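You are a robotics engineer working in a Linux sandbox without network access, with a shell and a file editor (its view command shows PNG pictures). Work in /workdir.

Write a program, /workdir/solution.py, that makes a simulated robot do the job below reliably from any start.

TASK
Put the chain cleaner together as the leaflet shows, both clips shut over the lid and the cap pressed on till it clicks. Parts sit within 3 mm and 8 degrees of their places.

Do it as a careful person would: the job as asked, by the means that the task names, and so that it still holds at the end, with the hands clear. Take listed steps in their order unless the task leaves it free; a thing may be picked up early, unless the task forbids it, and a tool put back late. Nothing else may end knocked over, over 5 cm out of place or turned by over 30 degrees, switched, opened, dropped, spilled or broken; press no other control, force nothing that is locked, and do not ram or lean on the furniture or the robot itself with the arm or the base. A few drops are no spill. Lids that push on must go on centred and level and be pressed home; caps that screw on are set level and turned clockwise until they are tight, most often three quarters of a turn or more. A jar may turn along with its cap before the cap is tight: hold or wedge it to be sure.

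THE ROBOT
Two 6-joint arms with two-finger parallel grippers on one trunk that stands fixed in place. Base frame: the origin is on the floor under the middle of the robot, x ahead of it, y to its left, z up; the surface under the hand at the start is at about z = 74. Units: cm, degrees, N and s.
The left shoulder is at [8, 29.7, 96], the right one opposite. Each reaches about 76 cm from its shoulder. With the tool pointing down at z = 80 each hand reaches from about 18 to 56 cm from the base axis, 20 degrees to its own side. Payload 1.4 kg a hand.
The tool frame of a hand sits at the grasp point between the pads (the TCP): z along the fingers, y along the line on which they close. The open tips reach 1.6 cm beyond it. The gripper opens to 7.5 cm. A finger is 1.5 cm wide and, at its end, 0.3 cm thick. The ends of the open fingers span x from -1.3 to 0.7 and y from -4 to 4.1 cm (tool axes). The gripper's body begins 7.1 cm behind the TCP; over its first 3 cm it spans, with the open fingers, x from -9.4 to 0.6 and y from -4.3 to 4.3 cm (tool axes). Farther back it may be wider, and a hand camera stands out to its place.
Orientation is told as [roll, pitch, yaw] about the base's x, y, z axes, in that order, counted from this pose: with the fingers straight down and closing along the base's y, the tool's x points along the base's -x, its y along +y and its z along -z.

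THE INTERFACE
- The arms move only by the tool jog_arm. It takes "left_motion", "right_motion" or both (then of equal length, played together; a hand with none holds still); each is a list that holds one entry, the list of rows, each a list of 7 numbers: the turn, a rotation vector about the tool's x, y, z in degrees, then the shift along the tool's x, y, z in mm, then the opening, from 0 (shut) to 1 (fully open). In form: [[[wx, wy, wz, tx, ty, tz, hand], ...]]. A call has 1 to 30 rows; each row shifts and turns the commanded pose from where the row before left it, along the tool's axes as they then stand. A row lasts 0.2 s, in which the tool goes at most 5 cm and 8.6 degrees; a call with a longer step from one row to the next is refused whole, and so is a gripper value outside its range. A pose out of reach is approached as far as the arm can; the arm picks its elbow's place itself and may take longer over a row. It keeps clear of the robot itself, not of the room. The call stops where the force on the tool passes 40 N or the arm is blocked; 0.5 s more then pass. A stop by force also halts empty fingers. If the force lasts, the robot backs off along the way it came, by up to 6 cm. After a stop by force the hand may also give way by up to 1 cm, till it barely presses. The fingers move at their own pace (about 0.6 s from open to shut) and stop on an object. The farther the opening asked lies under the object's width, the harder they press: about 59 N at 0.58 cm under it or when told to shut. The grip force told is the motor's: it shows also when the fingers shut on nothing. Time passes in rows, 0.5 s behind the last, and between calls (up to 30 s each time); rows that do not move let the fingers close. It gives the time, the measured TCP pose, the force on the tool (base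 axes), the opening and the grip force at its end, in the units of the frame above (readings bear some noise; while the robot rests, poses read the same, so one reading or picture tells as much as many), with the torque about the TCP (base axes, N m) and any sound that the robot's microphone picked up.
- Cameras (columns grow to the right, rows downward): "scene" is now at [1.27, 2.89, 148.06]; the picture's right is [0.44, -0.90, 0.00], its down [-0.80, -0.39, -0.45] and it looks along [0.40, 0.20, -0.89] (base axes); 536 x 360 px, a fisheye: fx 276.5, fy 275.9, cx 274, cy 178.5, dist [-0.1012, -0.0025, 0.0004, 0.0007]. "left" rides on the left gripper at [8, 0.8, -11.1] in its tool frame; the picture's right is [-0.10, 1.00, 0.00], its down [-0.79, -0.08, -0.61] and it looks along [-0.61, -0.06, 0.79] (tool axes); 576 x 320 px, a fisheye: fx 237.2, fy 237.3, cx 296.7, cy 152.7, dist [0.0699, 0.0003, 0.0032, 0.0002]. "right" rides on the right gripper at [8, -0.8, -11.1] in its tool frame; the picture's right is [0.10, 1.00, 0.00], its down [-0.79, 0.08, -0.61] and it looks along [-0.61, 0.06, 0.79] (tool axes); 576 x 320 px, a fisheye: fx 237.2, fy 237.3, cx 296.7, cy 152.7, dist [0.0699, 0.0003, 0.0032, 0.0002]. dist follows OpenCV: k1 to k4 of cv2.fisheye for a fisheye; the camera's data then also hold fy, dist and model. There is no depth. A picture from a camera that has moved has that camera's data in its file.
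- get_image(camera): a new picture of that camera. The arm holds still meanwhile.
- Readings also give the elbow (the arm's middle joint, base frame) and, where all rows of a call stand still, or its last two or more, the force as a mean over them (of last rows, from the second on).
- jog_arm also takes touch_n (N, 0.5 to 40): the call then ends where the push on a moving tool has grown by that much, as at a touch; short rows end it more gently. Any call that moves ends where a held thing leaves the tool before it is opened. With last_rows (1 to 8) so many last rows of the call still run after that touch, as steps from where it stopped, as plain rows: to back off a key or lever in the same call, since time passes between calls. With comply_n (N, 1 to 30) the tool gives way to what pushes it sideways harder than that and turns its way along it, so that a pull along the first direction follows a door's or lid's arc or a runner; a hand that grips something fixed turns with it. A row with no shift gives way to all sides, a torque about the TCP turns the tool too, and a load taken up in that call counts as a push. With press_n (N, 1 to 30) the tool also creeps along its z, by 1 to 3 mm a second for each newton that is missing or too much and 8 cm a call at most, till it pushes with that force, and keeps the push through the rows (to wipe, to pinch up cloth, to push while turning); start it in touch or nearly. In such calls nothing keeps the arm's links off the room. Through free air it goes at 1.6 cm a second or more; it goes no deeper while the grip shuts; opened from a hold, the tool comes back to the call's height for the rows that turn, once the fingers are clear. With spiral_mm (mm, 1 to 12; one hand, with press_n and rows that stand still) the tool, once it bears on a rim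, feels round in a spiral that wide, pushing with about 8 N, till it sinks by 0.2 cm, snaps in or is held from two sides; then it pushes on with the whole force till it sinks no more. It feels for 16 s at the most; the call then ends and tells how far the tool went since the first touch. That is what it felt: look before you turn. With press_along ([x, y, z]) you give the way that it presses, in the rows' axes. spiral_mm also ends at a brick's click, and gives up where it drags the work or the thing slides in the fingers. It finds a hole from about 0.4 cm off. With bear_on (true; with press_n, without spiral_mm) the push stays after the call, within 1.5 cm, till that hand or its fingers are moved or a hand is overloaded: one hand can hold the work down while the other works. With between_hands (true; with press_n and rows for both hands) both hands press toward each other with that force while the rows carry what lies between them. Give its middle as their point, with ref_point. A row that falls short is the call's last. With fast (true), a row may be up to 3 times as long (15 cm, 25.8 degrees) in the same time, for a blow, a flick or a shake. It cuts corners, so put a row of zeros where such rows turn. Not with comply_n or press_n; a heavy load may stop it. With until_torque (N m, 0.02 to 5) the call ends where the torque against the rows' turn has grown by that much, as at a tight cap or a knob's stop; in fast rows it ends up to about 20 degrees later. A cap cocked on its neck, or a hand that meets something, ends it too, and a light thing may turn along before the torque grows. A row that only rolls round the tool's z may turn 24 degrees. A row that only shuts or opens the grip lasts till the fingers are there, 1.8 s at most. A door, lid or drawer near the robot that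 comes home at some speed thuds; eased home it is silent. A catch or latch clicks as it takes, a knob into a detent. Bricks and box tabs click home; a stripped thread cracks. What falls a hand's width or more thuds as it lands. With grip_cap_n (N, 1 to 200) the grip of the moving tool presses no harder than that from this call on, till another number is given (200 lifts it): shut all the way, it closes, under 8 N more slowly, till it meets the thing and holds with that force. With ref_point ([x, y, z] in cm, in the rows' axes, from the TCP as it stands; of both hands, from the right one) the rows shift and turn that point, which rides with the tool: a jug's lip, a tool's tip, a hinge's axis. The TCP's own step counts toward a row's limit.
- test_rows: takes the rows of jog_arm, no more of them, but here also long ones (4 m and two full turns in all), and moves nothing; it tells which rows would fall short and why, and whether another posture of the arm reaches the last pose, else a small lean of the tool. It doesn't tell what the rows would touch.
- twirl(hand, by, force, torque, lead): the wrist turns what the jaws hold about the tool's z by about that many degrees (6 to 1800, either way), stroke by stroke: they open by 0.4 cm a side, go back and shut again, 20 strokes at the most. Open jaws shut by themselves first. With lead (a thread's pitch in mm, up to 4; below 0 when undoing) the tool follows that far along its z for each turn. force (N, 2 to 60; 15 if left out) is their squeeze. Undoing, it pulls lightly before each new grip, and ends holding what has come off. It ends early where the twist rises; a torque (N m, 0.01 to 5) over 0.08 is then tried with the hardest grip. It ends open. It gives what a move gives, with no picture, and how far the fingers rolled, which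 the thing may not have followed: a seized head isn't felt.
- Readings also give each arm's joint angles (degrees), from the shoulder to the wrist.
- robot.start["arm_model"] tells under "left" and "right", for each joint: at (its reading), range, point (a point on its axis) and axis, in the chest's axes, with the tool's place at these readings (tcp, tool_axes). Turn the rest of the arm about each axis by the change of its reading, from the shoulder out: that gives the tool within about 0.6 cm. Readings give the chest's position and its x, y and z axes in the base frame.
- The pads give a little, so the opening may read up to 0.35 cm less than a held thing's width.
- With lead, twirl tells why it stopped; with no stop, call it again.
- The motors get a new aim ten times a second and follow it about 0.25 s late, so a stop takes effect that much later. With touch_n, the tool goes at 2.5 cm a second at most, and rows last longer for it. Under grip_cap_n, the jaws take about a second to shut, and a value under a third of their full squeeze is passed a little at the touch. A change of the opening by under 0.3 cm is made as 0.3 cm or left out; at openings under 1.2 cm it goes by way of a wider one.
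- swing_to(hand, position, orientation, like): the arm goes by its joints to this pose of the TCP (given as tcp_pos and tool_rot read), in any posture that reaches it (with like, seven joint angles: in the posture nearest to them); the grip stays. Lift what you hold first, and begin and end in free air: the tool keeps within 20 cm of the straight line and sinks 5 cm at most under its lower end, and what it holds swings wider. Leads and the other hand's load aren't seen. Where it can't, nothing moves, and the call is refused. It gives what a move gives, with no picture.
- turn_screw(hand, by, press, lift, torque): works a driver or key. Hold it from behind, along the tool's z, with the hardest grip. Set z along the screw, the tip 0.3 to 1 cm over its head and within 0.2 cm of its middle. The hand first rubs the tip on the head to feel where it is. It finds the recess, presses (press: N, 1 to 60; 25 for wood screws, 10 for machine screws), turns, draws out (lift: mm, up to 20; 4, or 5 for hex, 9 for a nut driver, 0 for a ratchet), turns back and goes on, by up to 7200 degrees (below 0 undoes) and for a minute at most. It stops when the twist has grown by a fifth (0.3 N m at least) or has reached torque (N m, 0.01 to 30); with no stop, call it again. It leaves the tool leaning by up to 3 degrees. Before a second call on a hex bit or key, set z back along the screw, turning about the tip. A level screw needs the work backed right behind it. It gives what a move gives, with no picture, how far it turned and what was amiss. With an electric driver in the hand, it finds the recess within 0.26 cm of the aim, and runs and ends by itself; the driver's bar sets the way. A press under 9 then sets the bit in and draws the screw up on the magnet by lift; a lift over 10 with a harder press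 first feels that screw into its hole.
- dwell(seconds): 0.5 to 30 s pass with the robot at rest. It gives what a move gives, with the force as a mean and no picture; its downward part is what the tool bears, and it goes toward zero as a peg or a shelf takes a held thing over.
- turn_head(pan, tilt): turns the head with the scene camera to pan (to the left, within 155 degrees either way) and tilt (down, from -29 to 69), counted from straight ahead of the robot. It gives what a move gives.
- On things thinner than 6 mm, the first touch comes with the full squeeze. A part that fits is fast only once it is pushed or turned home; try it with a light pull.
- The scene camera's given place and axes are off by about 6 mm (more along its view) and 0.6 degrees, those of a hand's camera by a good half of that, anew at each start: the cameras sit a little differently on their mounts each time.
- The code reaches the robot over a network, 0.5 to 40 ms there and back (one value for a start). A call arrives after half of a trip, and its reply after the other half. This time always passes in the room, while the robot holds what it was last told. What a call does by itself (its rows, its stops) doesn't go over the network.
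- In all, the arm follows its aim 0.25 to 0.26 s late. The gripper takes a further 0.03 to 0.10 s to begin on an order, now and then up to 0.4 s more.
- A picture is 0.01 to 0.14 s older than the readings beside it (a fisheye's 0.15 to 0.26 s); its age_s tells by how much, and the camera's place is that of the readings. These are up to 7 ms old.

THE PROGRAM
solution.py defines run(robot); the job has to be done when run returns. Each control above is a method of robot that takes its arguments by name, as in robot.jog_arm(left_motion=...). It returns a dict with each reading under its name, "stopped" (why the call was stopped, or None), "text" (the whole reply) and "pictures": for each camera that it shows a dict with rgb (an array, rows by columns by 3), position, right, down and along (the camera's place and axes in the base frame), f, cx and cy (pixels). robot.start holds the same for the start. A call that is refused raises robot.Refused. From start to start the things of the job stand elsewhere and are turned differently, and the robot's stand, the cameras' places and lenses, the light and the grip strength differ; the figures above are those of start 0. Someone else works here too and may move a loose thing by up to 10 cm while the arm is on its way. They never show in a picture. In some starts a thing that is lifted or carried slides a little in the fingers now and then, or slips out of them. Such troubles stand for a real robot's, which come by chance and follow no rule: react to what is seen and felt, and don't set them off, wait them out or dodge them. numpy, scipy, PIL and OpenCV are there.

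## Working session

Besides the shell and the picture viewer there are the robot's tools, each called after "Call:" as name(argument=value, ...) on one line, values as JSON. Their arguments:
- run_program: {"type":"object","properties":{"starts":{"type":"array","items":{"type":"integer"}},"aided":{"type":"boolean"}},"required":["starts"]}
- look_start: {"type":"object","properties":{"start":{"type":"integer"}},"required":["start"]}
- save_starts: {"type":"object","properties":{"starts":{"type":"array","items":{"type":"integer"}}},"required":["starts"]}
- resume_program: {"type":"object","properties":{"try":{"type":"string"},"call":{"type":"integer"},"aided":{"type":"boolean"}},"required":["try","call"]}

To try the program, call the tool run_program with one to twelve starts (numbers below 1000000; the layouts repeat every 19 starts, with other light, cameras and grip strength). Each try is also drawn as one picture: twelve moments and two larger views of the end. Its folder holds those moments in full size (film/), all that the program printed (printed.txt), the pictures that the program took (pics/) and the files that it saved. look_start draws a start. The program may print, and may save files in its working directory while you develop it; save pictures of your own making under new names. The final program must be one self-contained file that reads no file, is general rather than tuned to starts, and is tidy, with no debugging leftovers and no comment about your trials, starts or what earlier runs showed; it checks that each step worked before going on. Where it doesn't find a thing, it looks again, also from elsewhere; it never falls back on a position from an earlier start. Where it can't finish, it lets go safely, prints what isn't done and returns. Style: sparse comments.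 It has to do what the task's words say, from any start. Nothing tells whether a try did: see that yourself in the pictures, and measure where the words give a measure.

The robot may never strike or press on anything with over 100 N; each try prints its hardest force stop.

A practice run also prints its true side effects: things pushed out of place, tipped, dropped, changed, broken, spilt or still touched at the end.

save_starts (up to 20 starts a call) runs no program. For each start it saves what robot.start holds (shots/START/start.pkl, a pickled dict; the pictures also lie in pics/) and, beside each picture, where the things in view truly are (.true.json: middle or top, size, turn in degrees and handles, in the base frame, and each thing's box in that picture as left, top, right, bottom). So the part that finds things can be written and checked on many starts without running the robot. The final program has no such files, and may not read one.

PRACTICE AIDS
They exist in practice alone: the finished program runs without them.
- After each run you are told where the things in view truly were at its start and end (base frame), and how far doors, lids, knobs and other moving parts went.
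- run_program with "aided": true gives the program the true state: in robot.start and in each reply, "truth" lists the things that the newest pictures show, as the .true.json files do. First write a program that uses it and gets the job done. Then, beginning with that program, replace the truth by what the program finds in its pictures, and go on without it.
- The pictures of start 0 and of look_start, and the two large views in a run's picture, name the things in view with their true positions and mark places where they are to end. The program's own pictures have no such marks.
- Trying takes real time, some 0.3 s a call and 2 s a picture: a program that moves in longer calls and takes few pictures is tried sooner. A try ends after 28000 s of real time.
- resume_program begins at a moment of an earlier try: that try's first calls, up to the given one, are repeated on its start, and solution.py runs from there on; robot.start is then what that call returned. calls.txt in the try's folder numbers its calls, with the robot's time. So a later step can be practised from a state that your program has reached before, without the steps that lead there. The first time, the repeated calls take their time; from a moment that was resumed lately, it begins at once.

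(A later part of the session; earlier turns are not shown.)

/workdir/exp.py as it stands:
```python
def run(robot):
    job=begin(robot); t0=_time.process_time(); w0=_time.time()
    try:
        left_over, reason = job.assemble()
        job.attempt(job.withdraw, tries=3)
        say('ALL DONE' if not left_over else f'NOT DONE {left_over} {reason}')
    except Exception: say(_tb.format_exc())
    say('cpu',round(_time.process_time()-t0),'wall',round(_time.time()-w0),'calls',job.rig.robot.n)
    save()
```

View /workdir/tmp/s.png

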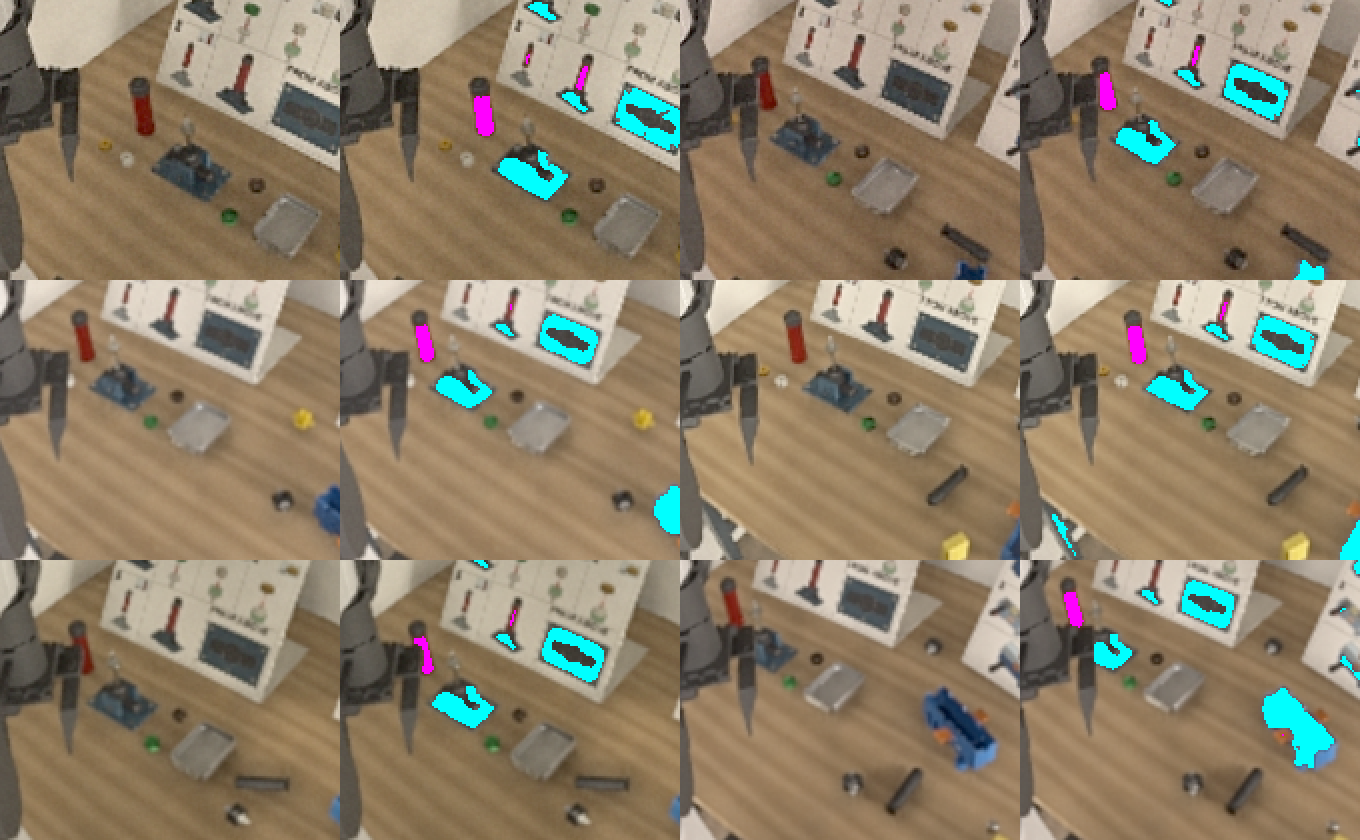

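```bash
cd /workdir && cat build.sh && wc -l src/*.py dev.py exp.py && cat src/a_base.py src/b_shapes.py src/c_models.py
```

```text
#!/bin/bash
cd /workdir; cat src/[a-y]_*.py > core.py
if [ "$1" = final ]; then cat core.py src/z_run.py | grep -v '#D$' > solution.py; else cat core.py dev.py ${1:-exp.py} > solution.py; fi
python3 -m py_compile solution.py
    98 src/a_base.py
    77 src/b_shapes.py
    61 src/c_models.py
   125 src/d_picture.py
    74 src/e_kin.py
   307 src/g_world.py
   164 src/h_rig.py
   148 src/i_find.py
   279 src/j_plan.py
   227 src/k_hands.py
   400 src/m_job.py
    11 src/z_run.py
    83 dev.py
     9 exp.py
  2063 total
"""Assembles the chain cleaner.

Models of the parts are fitted to edges in the pictures. One Kalman filter holds the
places of the parts together with the errors of the arms and cameras. The left hand
does the work; the right one watches from the side and fetches what lies on its side.
Lengths are in cm, angles in degrees unless a name says otherwise.
"""
from itertools import islice

import cv2
import numpy as np
from scipy import ndimage, special
from scipy.spatial import ConvexHull
from scipy.spatial.transform import Rotation

TABLE = 74.0
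HANDS = ("left", "right")
DOWN = np.diag([-1.0, 1.0, -1.0])


class Failed(Exception):
    """A step did not work."""


class Moved(Failed):
    """A thing is no longer where it was."""


def unit(v):
    return v / (np.linalg.norm(v, axis=-1, keepdims=True) + 1e-12)


def rot(rotvec):
    return cv2.Rodrigues(np.asarray(rotvec, float))[0]


def rotvec(R):
    return Rotation.from_matrix(R).as_rotvec()


def pose(R=None, p=(0, 0, 0)):
    T = np.eye(4)
    if R is not None:
        T[:3, :3] = R
    T[:3, 3] = p
    return T


def shift(x=0.0, y=0.0, z=0.0):
    return pose(None, (x, y, z))


def turn(x=0.0, y=0.0, z=0.0):
    return pose(rot(np.radians([x, y, z])))


def inv(T):
    return pose(T[:3, :3].T, -T[:3, :3].T @ T[:3, 3])


def apply(T, p):
    return p @ T[:3, :3].T + T[:3, 3]


def twist(v):
    return pose(rot(v[3:]), v[:3])


def adjoint(T):
    R, (x, y, z) = T[:3, :3], T[:3, 3]
    A = np.zeros((6, 6))
    A[:3, :3] = A[3:, 3:] = R
    A[:3, 3:] = np.array([[0, -z, y], [z, 0, -x], [-y, x, 0]]) @ R
    return A


def yaw_of(T):
    return np.degrees(np.arctan2(-T[0, 1], T[1, 1]))


def tilt_of(T):
    return np.degrees(np.arccos(min(1.0, abs(T[2, 2]))))


def wrap(angle, period=360.0):
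    return (angle + period / 2) % period - period / 2


def sigmoid(x):
    return 1 / (1 + np.exp(-np.clip(x, -30, 30)))


def sample(image, uv):
    uv = np.asarray(uv, np.float32)
    flat = uv.reshape(-1, 2)
    flat = np.pad(flat, ((0, 256 - len(flat) % 256), (0, 0))).reshape(-1, 256, 2)
    out = cv2.remap(image, flat, None, cv2.INTER_LINEAR, borderMode=cv2.BORDER_REPLICATE)
    return out.reshape(-1, *image.shape[2:])[:uv.size // 2].reshape(uv.shape[:-1] + image.shape[2:])


# ---------------------------------------------------------------- shapes

def box(x0, x1, y0, y1, z0, z1):
    return np.array([[x, y, z] for x in (x0, x1) for y in (y0, y1) for z in (z0, z1)], float)


def lathe(profile, at=(0, 0, 0), axis=2, n=24):
    a = (np.arange(n) + 0.5) * 2 * np.pi / n
    rings = [np.c_[1.004 * r * np.cos(a), 1.004 * r * np.sin(a), np.full(n, h)] for r, h in profile]
    return np.roll(np.concatenate(rings), axis + 1, 1) + at


def tube(inner, outer, height, at, n=20):
    a = np.arange(n + 1) * 2 * np.pi / n
    return [np.array([[r * np.cos(t), r * np.sin(t), z] for r in (inner, outer) for t in a[i:i + 2]
                      for z in (0, height)]) + at for i in range(n)]


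class Solid:
    """A union of convex pieces of one colour, with points along its edges."""

    def __init__(self, colour, pieces, keep=None, step=0.17):
        self.colour, self.corners = colour, np.concatenate(pieces)
        planes, edges = [], []
        for v in pieces:
            hull = ConvexHull(v)
            eq = hull.equations
            face = (np.abs(eq[:, None] - eq[None]).max(2) < 1e-5).argmax(1)
            planes.append(eq[np.unique(face)])
            for i, k in np.ndindex(hull.neighbors.shape):
                j = hull.neighbors[i, k]
                if i < j and face[i] != face[j]:
                    a, b = v[np.delete(hull.simplices[i], k)]
                    n = max(1, round(np.linalg.norm(b - a) / step))
                    along = a + (np.arange(n)[:, None] + 0.5) / n * (b - a)
                    edges.append(np.c_[along, np.tile(np.r_[unit(b - a), eq[i, :3], eq[j, :3]], (n, 1))])
        self.planes = np.concatenate(planes)
        self.starts = np.cumsum([0] + [len(p) for p in planes[:-1]])
        self.centre = (self.corners.min(0) + self.corners.max(0)) / 2
        self.radius = np.linalg.norm(self.corners - self.centre, axis=1).max()
        edges = np.concatenate(edges)
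        mix = np.linspace(0, 1, 7)[:, None, None, None]
        cloud = np.concatenate([self.corners, edges[:, :3]] + [(mix * v + (1 - mix) * v[:, None]).reshape(-1, 3) for v in pieces])
        self.cloud = cloud[np.unique(np.rint(cloud / (0.3 + 0.05 * self.radius)), axis=0, return_index=True)[1]]
        p, _, n1, n2 = np.split(edges, 4, 1)
        real = np.ones(len(p), bool) if keep is None else keep(p)
        for a, b in ((n1, n2), (n2, n1)):
            real &= self.distance(p + 0.01 * unit(b - a * (a * b).sum(1, keepdims=True)) - 0.002 * a) > 0
        self.points, self.tangents, self.n1, self.n2 = np.split(edges[real], 4, 1)

    def distance(self, p):
        return np.maximum.reduceat(p @ self.planes[:, :3].T + self.planes[:, 3], self.starts, 1).min(1)

    def hit(self, eye, rays):
        """How far along each ray the solid begins, in lengths of that ray."""
        out = np.full(len(rays), np.inf)
        near = np.linalg.norm(np.cross(unit(rays), self.centre - eye), axis=1) < self.radius
        if near.any():
            slope = rays[near] @ self.planes[:, :3].T + 1e-12
            t = -(self.planes[:, :3] @ eye + self.planes[:, 3]) / slope
            enter = np.maximum.reduceat(np.where(slope < 0, t, 0), self.starts, 1)
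            leave = np.minimum.reduceat(np.where(slope > 0, t, 1e9), self.starts, 1)
            out[near] = np.where(enter < leave, enter, np.inf).min(1)
        return out

    def edges(self, eye, creases=True):
        """Edge points that face the eye: place, outward direction, and whether on an outline."""
        view = self.points - eye
        a, b = (view * self.n1).sum(1), (view * self.n2).sum(1)
        outline = a * b < 0
        k = outline | (creases & (a < 0) & ((self.n1 * self.n2).sum(1) < 0.8))
        out = unit(np.cross(view[k], self.tangents[k]))
        out *= np.where((out * (self.n1 + self.n2)[k]).sum(1) < 0, -1, 1)[:, None]
        lift = np.where(outline[k, None], out, (self.n1 + self.n2)[k])
        return self.points[k] + 0.004 * lift, out, outline[k]


# The tub's x points to the sponge's end; the cup and the handle's slot are on its -y wall.
RIM = 4.8
NOTCHES = (-5.0, -1.1, 2.8)
CUP = (5.5, -3.27)
SLOT = -4.2
HINGE = (0.8, 2.7, 3.4)


def tub_model():
    pieces = [box(-7.5, 7.5, -2.2, 2.2, 0, 0.3), box(4.68, 5.02, -2.1, 2.1, 0, 3.6)] + tube(0.87, 1.16, 1.38, (*CUP, 0))
    xs = [-7.5] + [x + s * 0.37 for x in NOTCHES for s in (-1, 1)] + [7.5]
    for s in (-1, 1):
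        pieces += [box(-7.5, 7.5, s * 1.9, s * 2.2, 0, 3.8), box(s * 7.2, s * 7.5, -2.2, 2.2, 0, 3.71),
                   box(SLOT + s * 0.95, SLOT + s * 1.25, -2.98, -2.1, 0, 2.52),
                   box(SLOT + s * 0.5, SLOT + s * 1.25, -2.98, -2.7, 0, 2.52)]
        pieces += [box(xs[i], xs[i + 1], s * 1.9, s * 2.2, 3.7, RIM) for i in (0, 2, 4, 6)]
        for k in (-1, 1):
            pieces += [box(s * 7.2, s * 7.5, k * 0.74, k * 2.2, 3.6, RIM),
                       box(HINGE[0] + s * 1.17, HINGE[0] + s * 1.44, k * 2.1, k * 2.82, 3.15, 3.6)]
    return [Solid("blue", pieces)]


def finger_model(side):
    def plate(*outline):
        return np.array([[x, side * y, z] for x, z in outline
                         for y in (np.interp(z, (-5.5, 1.6), (0.34, -0.03)), np.interp(z, (-5.5, -1, 1.6), (2.62, 0.79, 0.33)))])

    pieces = [plate((0.55, 1.6), (-0.53, 1.6), (-3.09, -1), (0.575, -1)), plate((0.575, -1), (-3.09, -1), (-9.4, -5.5), (0.62, -5.5)),
              plate((-5, -2), (-9.6, -3.8), (-9.6, -5.5), (-5, -5.5)), box(-9.6, 0.6, side * 0.34, side * 2.62, -7, -5.5)]
    return [Solid("grey", pieces, keep=lambda p: (p[:, 2] > -5.2) & (p[:, 0] > -3.7))]


def drum(radius, half):
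    return lathe([(radius, -half), (radius, half)], axis=1, n=24 if radius > 1 else 16)


def sponge_model(x=0.94, y=1.76):
    return [Solid("yellow", [box(-x, x, -y, y, 0.03, 5.34)])]


AXLE = [drum(0.44, 1.85), drum(0.29, 2.17)]
MODELS = {
    "tub": tub_model(),
    "clip": [Solid("orange", [box(-1.17, 1.17, -0.17, 0.12, -0.16, 2.26), box(-1.17, 1.17, -0.49, 0.6, 2.0, 2.26)])],
    "brush": [Solid("black", [drum(1.64, 0.88)]), Solid("pale", AXLE + [drum(0.75, 0.98)])],
    "paddle": [Solid("yellow", AXLE + [drum(1.64, 0.89)])],
    "blades": [Solid("yellow", AXLE + [drum(0.72, 0.95)] + [apply(turn(y=a), box(-1.66, 1.66, -0.9, 0.9, -0.11, 0.11))
                                                           for a in range(0, 180, 36)])],
    "sponge": sponge_model(),
    "magnet": [Solid("steel", [lathe([(0.79, 2.05), (0.72, 2.19)])]), Solid("mirror", [lathe([(0.78, 0.02), (0.78, 2.05)])])],
    "cap": [Solid("orange", [lathe([(1.06, 0), (1.06, 1.15), (1.0, 1.26)])])],
    "handle": [Solid("black", [lathe([(0.79, -4.45), (1.11, -3.86), (1.0, 3.27), (0.76, 3.56)], (0, 0, 1.1), 1),
                               box(-0.43, 0.43, 3.3, 4.2, 0.13, 2.16), box(-0.85, 0.85, 4.13, 4.46, 0.13, 2.26)])],
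    "lid": [Solid("clear", [box(-7.8, 7.8, s * 0.7, s * 2.48, 0, 1.08) for s in (-1, 1)] + [box(-7.5, 7.5, -2.19, 2.19, 0.9, 2.81)]),
            Solid("blue", [lathe([(0.65, 2.8), (0.65, 3.66)])])],
    "finger+": finger_model(1),
    "finger-": finger_model(-1),
    "palm": [Solid(None, [box(-9.6, 0.9, -4.5, 4.5, -9, -6), lathe([(3.2, -9), (3.2, -24)], (-4.4, 0, 0), n=10)])],
}
```

```bash
cd /workdir && cat src/d_picture.py src/e_kin.py src/g_world.py
```

```text
# ---------------------------------------------------------------- pictures

SHINY = ("steel", "mirror")


class Picture:
    """A fisheye picture, with colours told relative to the table's wood."""

    def __init__(self, data, wood=None):
        self.focal = np.array([data["f"], data["fy"]], float)
        self.middle = np.array([data["cx"], data["cy"]], float) - 0.5
        self.dist = np.array(data["dist"], float)
        self.lens = np.zeros(4)
        axes = np.array([data["right"], data["down"], data["along"]]).T
        self.given = pose(Rotation.from_matrix(axes).as_matrix(), data["position"])
        self.rgb = cv2.GaussianBlur(data["rgb"].astype(np.float32), (0, 0), 0.6)
        self.size = np.array(self.rgb.shape[1::-1])
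        log = np.log(self.rgb + 6)
        tone = np.dstack([log[..., 0] - log[..., 1], log[..., 2] - log[..., 1], log.mean(2)])
        self.wood = self.find_wood(tone, wood)
        self.red, self.blue, self.light = np.moveaxis(tone - self.wood, 2, 0)
        self.maps = {}

    def find_wood(self, tone, known):
        uv = np.mgrid[:self.size[0]:4, :self.size[1]:4].reshape(2, -1).T
        spot = on_plane(self.given, self.ray(uv), TABLE)
        uv = uv[(np.linalg.norm(spot[:, :2] - (43, 10), axis=1) < 22) & self.shows(uv)]
        tones = tone[uv[:, 1], uv[:, 0]]
        if known is None:
            tones = tones[tones[:, 0] - tones[:, 1] > 0.15]
        else:
            tones = tones[np.abs(tones[:, :2] - known[:2]).max(1) < 0.12]
        if len(tones) < 200:
            return np.array([0.24, -0.36, 4.5], np.float32) if known is None else known
        wood = np.median(tones, 0)
        return wood if known is None else np.r_[known[:2], wood[2]]

    def project(self, p, lens=None):
        lens = self.lens if lens is None else lens
        r = np.hypot(p[..., 0], p[..., 1]) + 1e-9
        t = np.arctan2(r, p[..., 2])
        return p[..., :2] * (t * self.stretch(t, lens) / r)[..., None] * self.focal + self.middle + lens[2:]

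    def stretch(self, t, lens):
        k, u = self.dist, t * t
        return 1 + lens[0] + u * (k[0] + lens[1] + u * (k[1] + u * (k[2] + u * k[3])))

    def ray(self, uv):
        m = (np.asarray(uv, float) - self.middle - self.lens[2:]) / self.focal
        d = np.linalg.norm(m, axis=-1) + 1e-9
        t = d
        for _ in range(8):
            t = np.minimum(d / self.stretch(t, self.lens), 1.6)
        return np.concatenate([m * (np.sin(t) / d)[..., None], np.cos(t)[..., None]], -1)

    def shows(self, uv, border=3):
        inside = ((uv >= border) & (uv < self.size - border - 1)).all(-1)
        return inside & (np.linalg.norm(uv - self.middle, axis=-1) < 255)

    def likeness(self, colour):
        if colour not in self.maps:
            self.maps[colour] = self.classify(colour).astype(np.float32)
        return self.maps[colour]

    def classify(self, colour):
        red, blue, light = self.red, self.blue, self.light
        cool = blue - red

        def over(value, limit, soft):
            return sigmoid((value - limit) / soft)

        if colour == "blue":
            return over(cool, 0.85, 0.1)
        if colour == "clear":
            return over(cool, 0.42, 0.06) * over(-cool, -1.5, 0.1) * over(light, -0.45, 0.1)
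        if colour == "yellow":
            return over(-blue - 1.5 * red, 0.2, 0.04) * over(-red - 0.05 * blue, -0.08, 0.025) * over(-blue, 0.03, 0.03)
        if colour == "orange":
            return over(red, 0.17, 0.03) * over(-blue, -0.1, 0.05)
        if colour == "wood":
            return over(-np.abs(red + 0.6 * blue), -0.1, 0.02) * over(-np.abs(blue), -0.2, 0.03) * over(light, -0.9, 0.1)
        if colour == "table":
            red, blue = (cv2.GaussianBlur(m, (0, 0), 1.2) for m in (red, blue))
            return over(-np.abs(red + 0.3 * blue), -0.045, 0.008) * over(-np.abs(blue + 0.02), -0.09, 0.01)
        if colour in SHINY:
            near = [cv2.medianBlur(np.uint8(np.clip(128 + 100 * m, 0, 255)), 31) / 100 - 1.28 for m in (cool, light)]
            if colour == "steel":
                return over(cool - np.minimum(near[0], 0.08), 0.13, 0.03) * over(-cool, -0.95, 0.08) * over(light, -0.8, 0.1)
            return over(near[1] - light, 0.1, 0.04) * over(-np.abs(cool + 0.15), -0.28, 0.04) * over(light, -1.2, 0.1)
        neutral = over(cool, 0.13, 0.05) * over(-cool, -0.9, 0.08)
        if colour == "black":
            return np.maximum(neutral, over(-np.abs(cool), -0.9, 0.08) * over(-light, 1.0, 0.1)) * over(-light, 0.3, 0.1)
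        if colour == "pale":
            return neutral * over(light, -0.55, 0.1)
        if colour == "paper":
            return over(cool, 0.25, 0.05) * over(light, 0.3, 0.05)
        return neutral * over(cool, 0.22, 0.05) * over(-light, -0.3, 0.1)

    def find_edges(self, uv, normal, reach, colour, outline):
        """The best edge within reach along each normal: its offset and a weight."""
        s = np.arange(-reach - 2, reach + 2.01, 0.5)
        path = uv[:, None] + s[None, :, None] * normal[:, None]
        rgb, like = sample(self.rgb, path), sample(self.likeness(colour), path)
        step, hue = rgb[:, 5:-3] - rgb[:, 3:-5], unit(rgb[:, 4:-4] + 5)
        before, after, s = like[:, :-8], like[:, 8:], s[4:-4]
        if colour in SHINY:
            fits = np.ones_like(before)
        else:
            fits = np.where(outline[:, None], before * (1 - 0.85 * after), before * after)
            step -= 0.6 * outline[:, None, None] * hue * (step * hue).sum(2, keepdims=True)
        g = np.linalg.norm(step, axis=2)
        score = np.zeros_like(g)
        score[:, 1:-1] = (g[:, 1:-1] >= g[:, 2:]) & (g[:, 1:-1] > g[:, :-2])
        score *= fits * g * g / (g * g + 40)
        i = np.arange(len(uv))
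        j = (score * np.sqrt(g) * np.exp(-0.7 * (s / reach) ** 2)).argmax(1).clip(1, len(s) - 2)
        a, b, c = g[i, j - 1], g[i, j], g[i, j + 1]
        return s[j] + 0.25 * np.clip((a - c) / (a - 2 * b + c - 1e-6), -1, 1), score[i, j] * (score[i, j] > 0.12)


def on_plane(camera, rays, z):
    d = rays @ camera[:3, :3].T
    return camera[:3, 3] + d * ((z - camera[2, 3]) / np.minimum(d[..., 2:], -1e-3))


# ---------------------------------------------------------------- arms

JOINTS = [0, 1, 3, 4, 5, 6]


class Kinematics:
    def __init__(self, start, hand):
        model = start["arm_model"][hand]
        chest = np.array(start["chest position"])
        self.at = np.array(model["at"])[JOINTS]
        self.low, self.high = np.array(model["range"], float)[JOINTS].T
        self.points = np.array(model["point"])[JOINTS] + chest
        self.axes = unit(np.array(model["axis"])[JOINTS])
        self.tool = pose(Rotation.from_matrix(np.array(model["tool_axes"]).T).as_matrix(), model["tcp"] + chest)
        self.square = np.array([0, 0, 90, 0, 90, 0.0])
        axes, points, tool = self.chain(self.square)
        wrist = np.array([points[4, 0], points[0, 1], points[5, 2]])
        self.foot, self.shoulder = points[0, :2], points[1, ::2] - (points[0, 0], 0)
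        self.links = np.diff(np.r_[points[1:4], [wrist]][:, ::2], axis=0) @ (1, -1j)
        self.wrist, self.level = apply(inv(tool), wrist), tool[:3, :3]
        self.signs = np.sign(axes.sum(1))

    def chain(self, q):
        T, axes, points = np.eye(4), [], []
        for a, p, angle in zip(self.axes, self.points, np.radians(q - self.at)):
            axes.append(T[:3, :3] @ a)
            points.append(apply(T, p))
            R = rot(a * angle)
            T = T @ pose(R, p - R @ p)
        return np.array(axes), np.array(points), T @ self.tool

    def forward(self, q):
        return self.chain(q)[2]

    def jacobian(self, q, about=None):
        """Motion of a point (the TCP if none is given) and turn in radians, for each joint's degree."""
        axes, points, T = self.chain(q)
        about = T[:3, 3] if about is None else about
        return np.r_[np.cross(axes, about - points).T, axes.T] * np.pi / 180

    def gravity(self, q):
        axes, p, T = self.chain(q)
        masses = ((1.3, (p[1] + p[2]) / 2), (1.0, (p[2] + p[3]) / 2), (0.45, (p[3] + p[4]) / 2),
                  (0.4, p[5]), (0.8, apply(T, np.array([-3.5, 0, -11]))))
        moment = [sum(m * (c - p[j]) for m, c in masses[max(j - 1, 0):]) for j in range(6)]
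        return (np.cross(moment, (0, 0, -0.0981)) * axes).sum(1)

    def inverse(self, T, margin=0.0):
        """The elbow-up joint angles for a pose, or None."""
        wrist = apply(T, self.wrist)
        dx, dy = wrist[:2] - self.foot
        azimuth = np.arctan2(dy, dx)
        R = rot((0, 0, -azimuth)) @ T[:3, :3] @ self.level.T
        pitch, side, roll = np.arctan2(-R[2, 0], R[0, 0]), np.arcsin(R[1, 0].clip(-1, 1)), np.arctan2(-R[1, 2], R[1, 1])
        goal = (np.array([np.hypot(dx, dy), wrist[2]]) - self.shoulder) @ (1, -1j) - self.links[2] * np.exp(1j * pitch)
        (a, b), d = np.abs(self.links[:2]), abs(goal)
        if not abs(a - b) + 1 < d < (a + b) * np.cos(np.radians(4 + margin)):
            return None
        upper = a * np.exp(1j * (np.angle(goal) - np.arccos((a * a + d * d - b * b) / (2 * a * d))))
        lean, fore = np.angle(upper / self.links[0]), np.angle((goal - upper) / self.links[1])
        q = self.square + self.signs * wrap(np.degrees([azimuth, lean, fore - lean, pitch - fore, side, roll]))
        return q if ((q > self.low + margin) & (q < self.high - margin)).all() else None

    def read(self, reply, hand):
        """Joint angles, sharpened with the finer reading of the tool's place."""
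        q = np.array(reply[hand + "_joint angles"])[JOINTS]
        R = Rotation.from_euler("xyz", reply[hand + "_tool_rot"], degrees=True).as_matrix() @ DOWN
        T = self.forward(q)
        weight = np.repeat([1 / 0.006, 1 / np.radians(0.03)], 3)
        J = self.jacobian(q) * weight[:, None]
        miss = np.r_[reply[hand + "_tcp_pos"] - T[:3, 3], rotvec(R @ T[:3, :3].T)] * weight
        return q + np.linalg.solve(J.T @ J + np.eye(6) / 0.03 ** 2, J.T @ miss)


# ---------------------------------------------------------------- what is where

KINDS = {"tub": "tub", "magnet": "magnet", "sponge": "sponge", "brush 1": "brush", "paddle": "paddle",
         "brush 2": "brush", "handle": "handle", "lid": "lid", "cap": "cap"}
REST = {"brush": 1.65, "paddle": 1.65}
PERIOD = {"tub": 360, "handle": 360, "magnet": 0, "cap": 0}
PLAY = np.array([0.12, 0.1, 0.1, 0.2, 0.15, 0.15])


def spread(x, y, z, roll, pitch, yaw):
    return np.r_[x, y, z, np.radians([roll, pitch, yaw])]


def clip_pose(side, angle):
    return shift(HINGE[0], side * HINGE[1], HINGE[2]) @ turn(z=90 - 90 * side) @ turn(x=-angle)


class Thing:
    def __init__(self, name, kind):
        self.name, self.kind, self.parent, self.T, self.last = name, kind, None, None, None
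        self.pads = self.width = None
        self.rest = REST.get(kind, 0.0)
        self.shape(MODELS[kind])

    def shape(self, solids):
        self.solids = [(solid, np.eye(4)) for solid in solids]

    def on_table(self, x, y, yaw):
        return shift(x, y, TABLE + self.rest) @ turn(z=yaw)

    def cloud(self):
        return np.concatenate([apply(local, solid.cloud) for solid, local in self.solids])


class World:
    """Kalman filter over the errors of arms and cameras and the poses of the things."""

    def __init__(self, arms):
        self.arms, self.things = arms, {name: Thing(name, kind) for name, kind in KINDS.items()}
        self.mounts, self.wood, self.clips = {}, {}, {}
        lens = np.array([0.004, 0.002, 0.6, 0.6])
        blocks = {("mount", "scene"): spread(0.6, 0.6, 0.9, 0.6, 0.6, 0.6), ("lens", "scene"): lens}
        for hand in HANDS:
            blocks["arm", hand] = np.r_[[2.0] * 6, 0.1, 0.15, 0.5, 0.08, 0.03, 0.03, 0.06, 0.06, 0.05]
            blocks["play", hand], blocks["lens", hand] = PLAY, lens
            blocks["base", hand] = spread(0.3, 0.3, 0.3, 0.4, 0.6, 0.2)
            blocks["mount", hand] = spread(0.35, 0.35, 0.5, 0.4, 0.4, 0.4)
        blocks.update({name: np.zeros(6) for name in self.things})
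        ends = np.cumsum([len(b) for b in blocks.values()])
        self.slot = {key: slice(end - len(b), end) for (key, b), end in zip(blocks.items(), ends)}
        self.P = np.diag(np.concatenate(list(blocks.values())) ** 2)
        self.x = np.zeros(len(self.P))
        for hand in HANDS:
            self.x[self.slot["arm", hand]][9:] = (-0.35, -0.05, -0.03, -0.15, -0.17, -0.1)
        self.set_clips({1: 80, -1: 80})

    def set_clips(self, angles):
        self.clips.update(angles)
        self.things["tub"].solids[1:] = [(MODELS["clip"][0], clip_pose(s, a)) for s, a in self.clips.items()]

    def factors(self, hand, q, lag):
        return np.c_[np.eye(6), np.diag(self.arms[hand].kin.gravity(q))[:, 1:4], np.diag(lag.clip(-2.5, 2.5))]

    def joint_error(self, hand, q, lag, x=None):
        x = self.x if x is None else x
        return self.factors(hand, q, lag) @ x[self.slot["arm", hand]] + x[self.slot["play", hand]]

    def base(self, hand, x=None):
        foot = shift(*self.arms[hand].kin.foot, 92)
        return foot @ twist((self.x if x is None else x)[self.slot["base", hand]]) @ inv(foot), foot

    def frame(self, name, x=None):
        """Pose of a hand or a thing, and how the state moves it."""
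        x = self.x if x is None else x
        if name is None:
            return np.eye(4), np.zeros((6, len(x)))
        if name in self.things:
            thing = self.things[name]
            T, J = self.frame(thing.parent, x)
            T = T @ thing.T @ twist(x[self.slot[name]])
            J[:, self.slot[name]] = adjoint(T)
            return T, J
        arm = self.arms[name]
        A = self.factors(name, arm.q, arm.aim - arm.q)
        q = arm.q + A @ x[self.slot["arm", name]] + x[self.slot["play", name]]
        base, foot = self.base(name, x)
        J = np.zeros((6, len(x)))
        J[:, self.slot["play", name]] = arm.kin.jacobian(q, np.zeros(3))
        J[:, self.slot["arm", name]] = J[:, self.slot["play", name]] @ A
        J[:, self.slot["base", name]] = adjoint(foot)
        return base @ arm.kin.forward(q), J

    def pose(self, name):
        return self.frame(name)[0]

    def known(self, name):
        return name not in self.things or self.things[name].T is not None and self.known(self.things[name].parent)

    def root(self, name):
        """The hand or the loose thing that a thing rides with."""
        while name in self.things and self.things[name].parent is not None:
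            name = self.things[name].parent
        return name

    def assembly(self, name):
        """The solids of a thing and of all that is fitted to it, with their poses in its frame."""
        fitted = [(child, thing) for child, thing in self.things.items() if thing.parent == name]
        return self.things[name].solids + [(solid, thing.T @ T) for child, thing in fitted for solid, T in self.assembly(child)]

    def camera(self, picture, x=None):
        x = self.x if x is None else x
        name = picture.camera
        T, J = self.frame(None if name == "scene" else name, x)
        T = T @ (picture.given if name == "scene" else self.mounts[name]) @ twist(x[self.slot["mount", name]])
        J[:, self.slot["mount", name]] = adjoint(T)
        picture.lens = x[self.slot["lens", name]]
        return T, J

    def picture(self, camera, data):
        picture = Picture(data, self.wood.get(camera))
        picture.camera = camera
        self.wood.setdefault(camera, picture.wood)
        if camera in HANDS and camera not in self.mounts:
            self.mounts[camera] = inv(self.arms[camera].kin.forward(self.arms[camera].q)) @ picture.given
        return picture

    def fade(self, key, keep, sigma):
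        s = self.slot[key]
        self.x[s] *= keep
        self.P[s] *= keep[:, None]
        self.P[:, s] *= keep
        self.P[s, s] += np.diag(sigma ** 2)

    def arm_moved(self, hand, travel, steered):
        keep = np.exp(-0.07 * np.minimum(steered, 1) - travel / 15)
        self.fade(("play", hand), keep, PLAY * np.sqrt(1 - keep ** 2))

    def loosen(self, name, sigma, axes=np.eye(4)):
        A = adjoint(axes) * sigma
        self.P[self.slot[name], self.slot[name]] += A @ A.T

    def put(self, name, parent, T, sigma):
        self.things[name].parent, self.things[name].T = parent, T
        self.fade(name, np.zeros(6), sigma)

    def hand_over(self, name, parent, symmetry=np.eye(4)):
        """Lets a thing ride with another parent, from where it is now."""
        (T, J), (B, JB) = self.frame(name), self.frame(parent)
        T = T @ symmetry
        F = np.eye(len(self.x))
        F[self.slot[name]] = adjoint(inv(T)) @ (J - JB)
        self.P = F @ self.P @ F.T
        self.things[name].parent, self.things[name].T = parent, inv(B) @ T

    def bodies(self, x=None):
        """Every solid whose place is known: owner, solid, pose and Jacobian."""
        out = []
        for name, thing in self.things.items():
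            if self.known(name):
                T, J = self.frame(name, x)
                out += [(name, solid, T @ local, J) for solid, local in thing.solids]
        for hand, arm in self.arms.items():
            T, J = self.frame(hand, x)
            out += [(hand, MODELS[part][0], T @ shift(y=side * arm.width / 2), J)
                    for part, side in (("finger+", 1), ("finger-", -1), ("palm", 0))]
        return out

    @staticmethod
    def visible(picture, camera, bodies, k, creases=True):
        """Edge points of body k in view: place, outward direction, whether against another colour."""
        _, solid, T, _ = bodies[k]
        eye = camera[:3, 3]
        p, out, outline = solid.edges(apply(inv(T), eye), creases and solid.colour in ("blue", "grey"))
        spacing = 0.17 * picture.focal[0] / np.linalg.norm(apply(T, solid.centre) - eye)
        keep = picture.shows(picture.project(apply(inv(camera) @ T, p)))
        keep &= np.arange(len(p)) % max(1, int(2 / spacing)) == 0
        p, out, outline = p[keep], out[keep], outline[keep]
        gap = 0.17 * 2 / spacing
        rays = np.concatenate([apply(T, p + d * out) - eye for d in (0, gap, -gap)])
        hidden, same = np.zeros(len(p), bool), np.zeros(len(p), bool)
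        for j, (_, other, B, _) in enumerate(bodies):
            t = other.hit(apply(inv(B), eye), rays @ B[:3, :3]).reshape(3, -1)
            hidden |= (t[0] < 1) | (t[1] < 0.98) | ((t[2] < 0.98) & (j != k))
            if other.colour == solid.colour or other.colour in SHINY and solid.colour in SHINY:
                same |= np.isfinite(t[1])
        hidden |= same & (solid.colour not in ("blue", "grey", "yellow") or not creases)
        return p[~hidden], out[~hidden], (outline & ~same)[~hidden]

    @staticmethod
    def image_of(picture, T, p, out):
        uv = picture.project(apply(T, p))
        return uv, unit(picture.project(apply(T, p + 0.01 * out)) - uv)

    @staticmethod
    def match(picture, camera, mine, others, window, on_wood=False):
        """Slides the silhouette of some bodies over the colours. Gives score, shift and share in view."""
        corners = np.concatenate([picture.project(apply(inv(camera) @ T, solid.corners)) for _, solid, T, _ in mine])
        low, high = corners.min(0), corners.max(0)
        if (high < 0).any() or (low > picture.size).any() or (high - low).max() > 600:
            return 0.0, np.zeros(2), 0.0
        step = max(0.7, np.sqrt(np.prod(high - low + 1) / 1100))
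        n = int(np.ceil(window / step))
        wide = np.dstack(np.meshgrid(*[np.arange(a - (n + 4) * step, b + (n + 5) * step, step) for a, b in zip(low, high)]))
        grid = wide[n:len(wide) - n, n:wide.shape[1] - n]
        rays = picture.ray(grid.reshape(-1, 2)) @ camera[:3, :3].T
        depth = np.array([solid.hit(apply(inv(T), camera[:3, 3]), rays @ T[:3, :3]) for _, solid, T, _ in mine + others])
        depth = depth.reshape(-1, *grid.shape[:2])
        whole, shown = np.isfinite(depth[:len(mine)]).any(0), picture.shows(grid)
        inside = [whole & shown & (depth.argmin(0) == k) for k in range(len(mine))]
        ring = ndimage.binary_dilation(whole, iterations=4) & ~ndimage.binary_dilation(whole) & shown
        for (_, solid, _, _), d in zip(others, depth[len(mine):]):
            if on_wood or solid.colour in (None, mine[0][1].colour):
                ring &= np.isinf(d)
        if np.sum(inside) < 8:
            return 0.0, np.zeros(2), 0.0

        def total(colour, mask):
            return cv2.matchTemplate(sample(picture.likeness(colour), wide), np.float32(mask), cv2.TM_CCORR)

        fill = sum(total(b[1].colour, mask) for b, mask in zip(mine, inside)) / np.sum(inside)
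        around = total("wood" if on_wood else mine[0][1].colour, ring) / max(ring.sum(), 1)
        score = fill * (around if on_wood else 1 - around)
        d = np.mgrid[-n:n + 1, -n:n + 1]
        best = np.unravel_index((score * np.exp(-0.04 * (d * d).sum(0) / (n * n + 1))).argmax(), score.shape)
        return float(score[best]), (np.array(best[::-1]) - n) * step, np.sum(inside) / whole.sum()

    def rows(self, picture, view, body, p, normal):
        """Image of edge points, and how the state moves them along their normals."""
        (camera, JC), (_, _, T, J) = view, body
        spot = apply(T, p)
        local = apply(inv(camera), spot)
        uv = picture.project(local)
        pull = np.stack([((picture.project(local + 1e-3 * e) - uv) * normal).sum(1) for e in np.eye(3)], 1) * 1e3
        pull = pull @ camera[:3, :3].T
        rows = np.c_[pull, np.cross(spot, pull)] @ (J - JC)
        for i, e in enumerate(np.eye(4), self.slot["lens", picture.camera].start):
            rows[:, i] = ((picture.project(local, picture.lens + 1e-3 * e) - uv) * normal).sum(1) * 1e3
        return uv, rows

    def fit(self, picture, names, slide=True):
        """Fits the named things to a picture. Gives the new state, and each one's share of edges found
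        (None where it is out of view)."""
        x, seen, offsets = self.x, {}, {}
        view, bodies = self.camera(picture), self.bodies()
        groups = {name: [k for k, b in enumerate(bodies) if b[0] == name and b[1].colour] for name in names}
        for name, which in groups.items():
            centre = np.tile(bodies[which[0]][1].centre, (2, 1))
            rows = self.rows(picture, view, bodies[which[0]], centre, np.eye(2))[1]
            doubt = np.sqrt(np.diag(rows @ self.P @ rows.T).max())
            offsets[name] = np.zeros(2)
            if slide and doubt > 1.5:
                others = [b for b in bodies if b[0] != name]
                score, offset, _ = self.match(picture, view[0], [bodies[k] for k in which], others, min(3 * doubt + 2, 45))
                offsets[name] = offset * (score > 0.3)
        for n, reach in enumerate((5, 4, 3, 2, 1.5, 1.5)):
            view, bodies, found = self.camera(picture, x), self.bodies(x), {}
            for name, which in groups.items():
                parts = []
                for k in which:
                    if n in (0, 1, 3):
                        seen[k] = self.visible(picture, view[0], bodies, k, creases=n > 2)
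                    p, out, outline = seen[k]
                    if len(p):
                        normal = self.image_of(picture, inv(view[0]) @ bodies[k][2], p, out)[1]
                        uv, rows = self.rows(picture, view, bodies[k], p, normal)
                        lead = offsets[name] * (n == 0)
                        miss, weight = picture.find_edges(uv + lead, normal, reach, bodies[k][1].colour, outline)
                        parts.append((rows, miss + normal @ lead, weight, outline, normal, uv))
                if parts:
                    found[name] = [np.concatenate(column) for column in zip(*parts)]
            new, P = self.solve(x, found, reach, trust=n == 0)
            x, step = new, new - x
        share = dict.fromkeys(names)
        for name, (rows, miss, weight, outline, *_) in found.items():
            good = (weight > 0.2) & (np.abs(miss - rows @ step) < 1)
            if outline.sum() > 9:
                share[name] = good[outline].sum() / (outline.sum() + 3)
        self.found = found  #D
        return x, P, share

    def solve(self, x, found, reach, trust):
        step = np.zeros(len(x))
        for n in range(3):
            H, g = np.zeros_like(self.P), np.zeros(len(x))
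            for rows, miss, weight, outline, normal, _ in found.values():
                if n or not trust:
                    weight = weight / (1 + ((miss - rows @ step) / (0.3 * reach)) ** 2) ** (1 + (n > 0))
                weight = weight * np.where(outline, 1, 0.5)
                weight = weight / (0.3 * reach) ** 2 / (1 + weight.sum() / 80)
                # Blur swells or shifts a whole outline; that must not pass for distance.
                bias = np.c_[0.25 * outline, 0.1 * normal]
                B, R = bias * weight[:, None], rows * weight[:, None]
                R -= B @ np.linalg.solve(np.eye(3) + bias.T @ B, B.T @ rows)
                H += R.T @ rows
                g += R.T @ miss
            P = np.linalg.solve(np.eye(len(x)) + self.P @ H, self.P)
            step = self.x - x + P @ (g + H @ (x - self.x))
        return x + step, (P + P.T) / 2

    def accept(self, x, P):
        self.x, self.P = x.copy(), P
        for name, thing in self.things.items():
            if thing.T is not None:
                thing.T = thing.T @ twist(self.x[self.slot[name]])
            self.x[self.slot[name]] = 0
```

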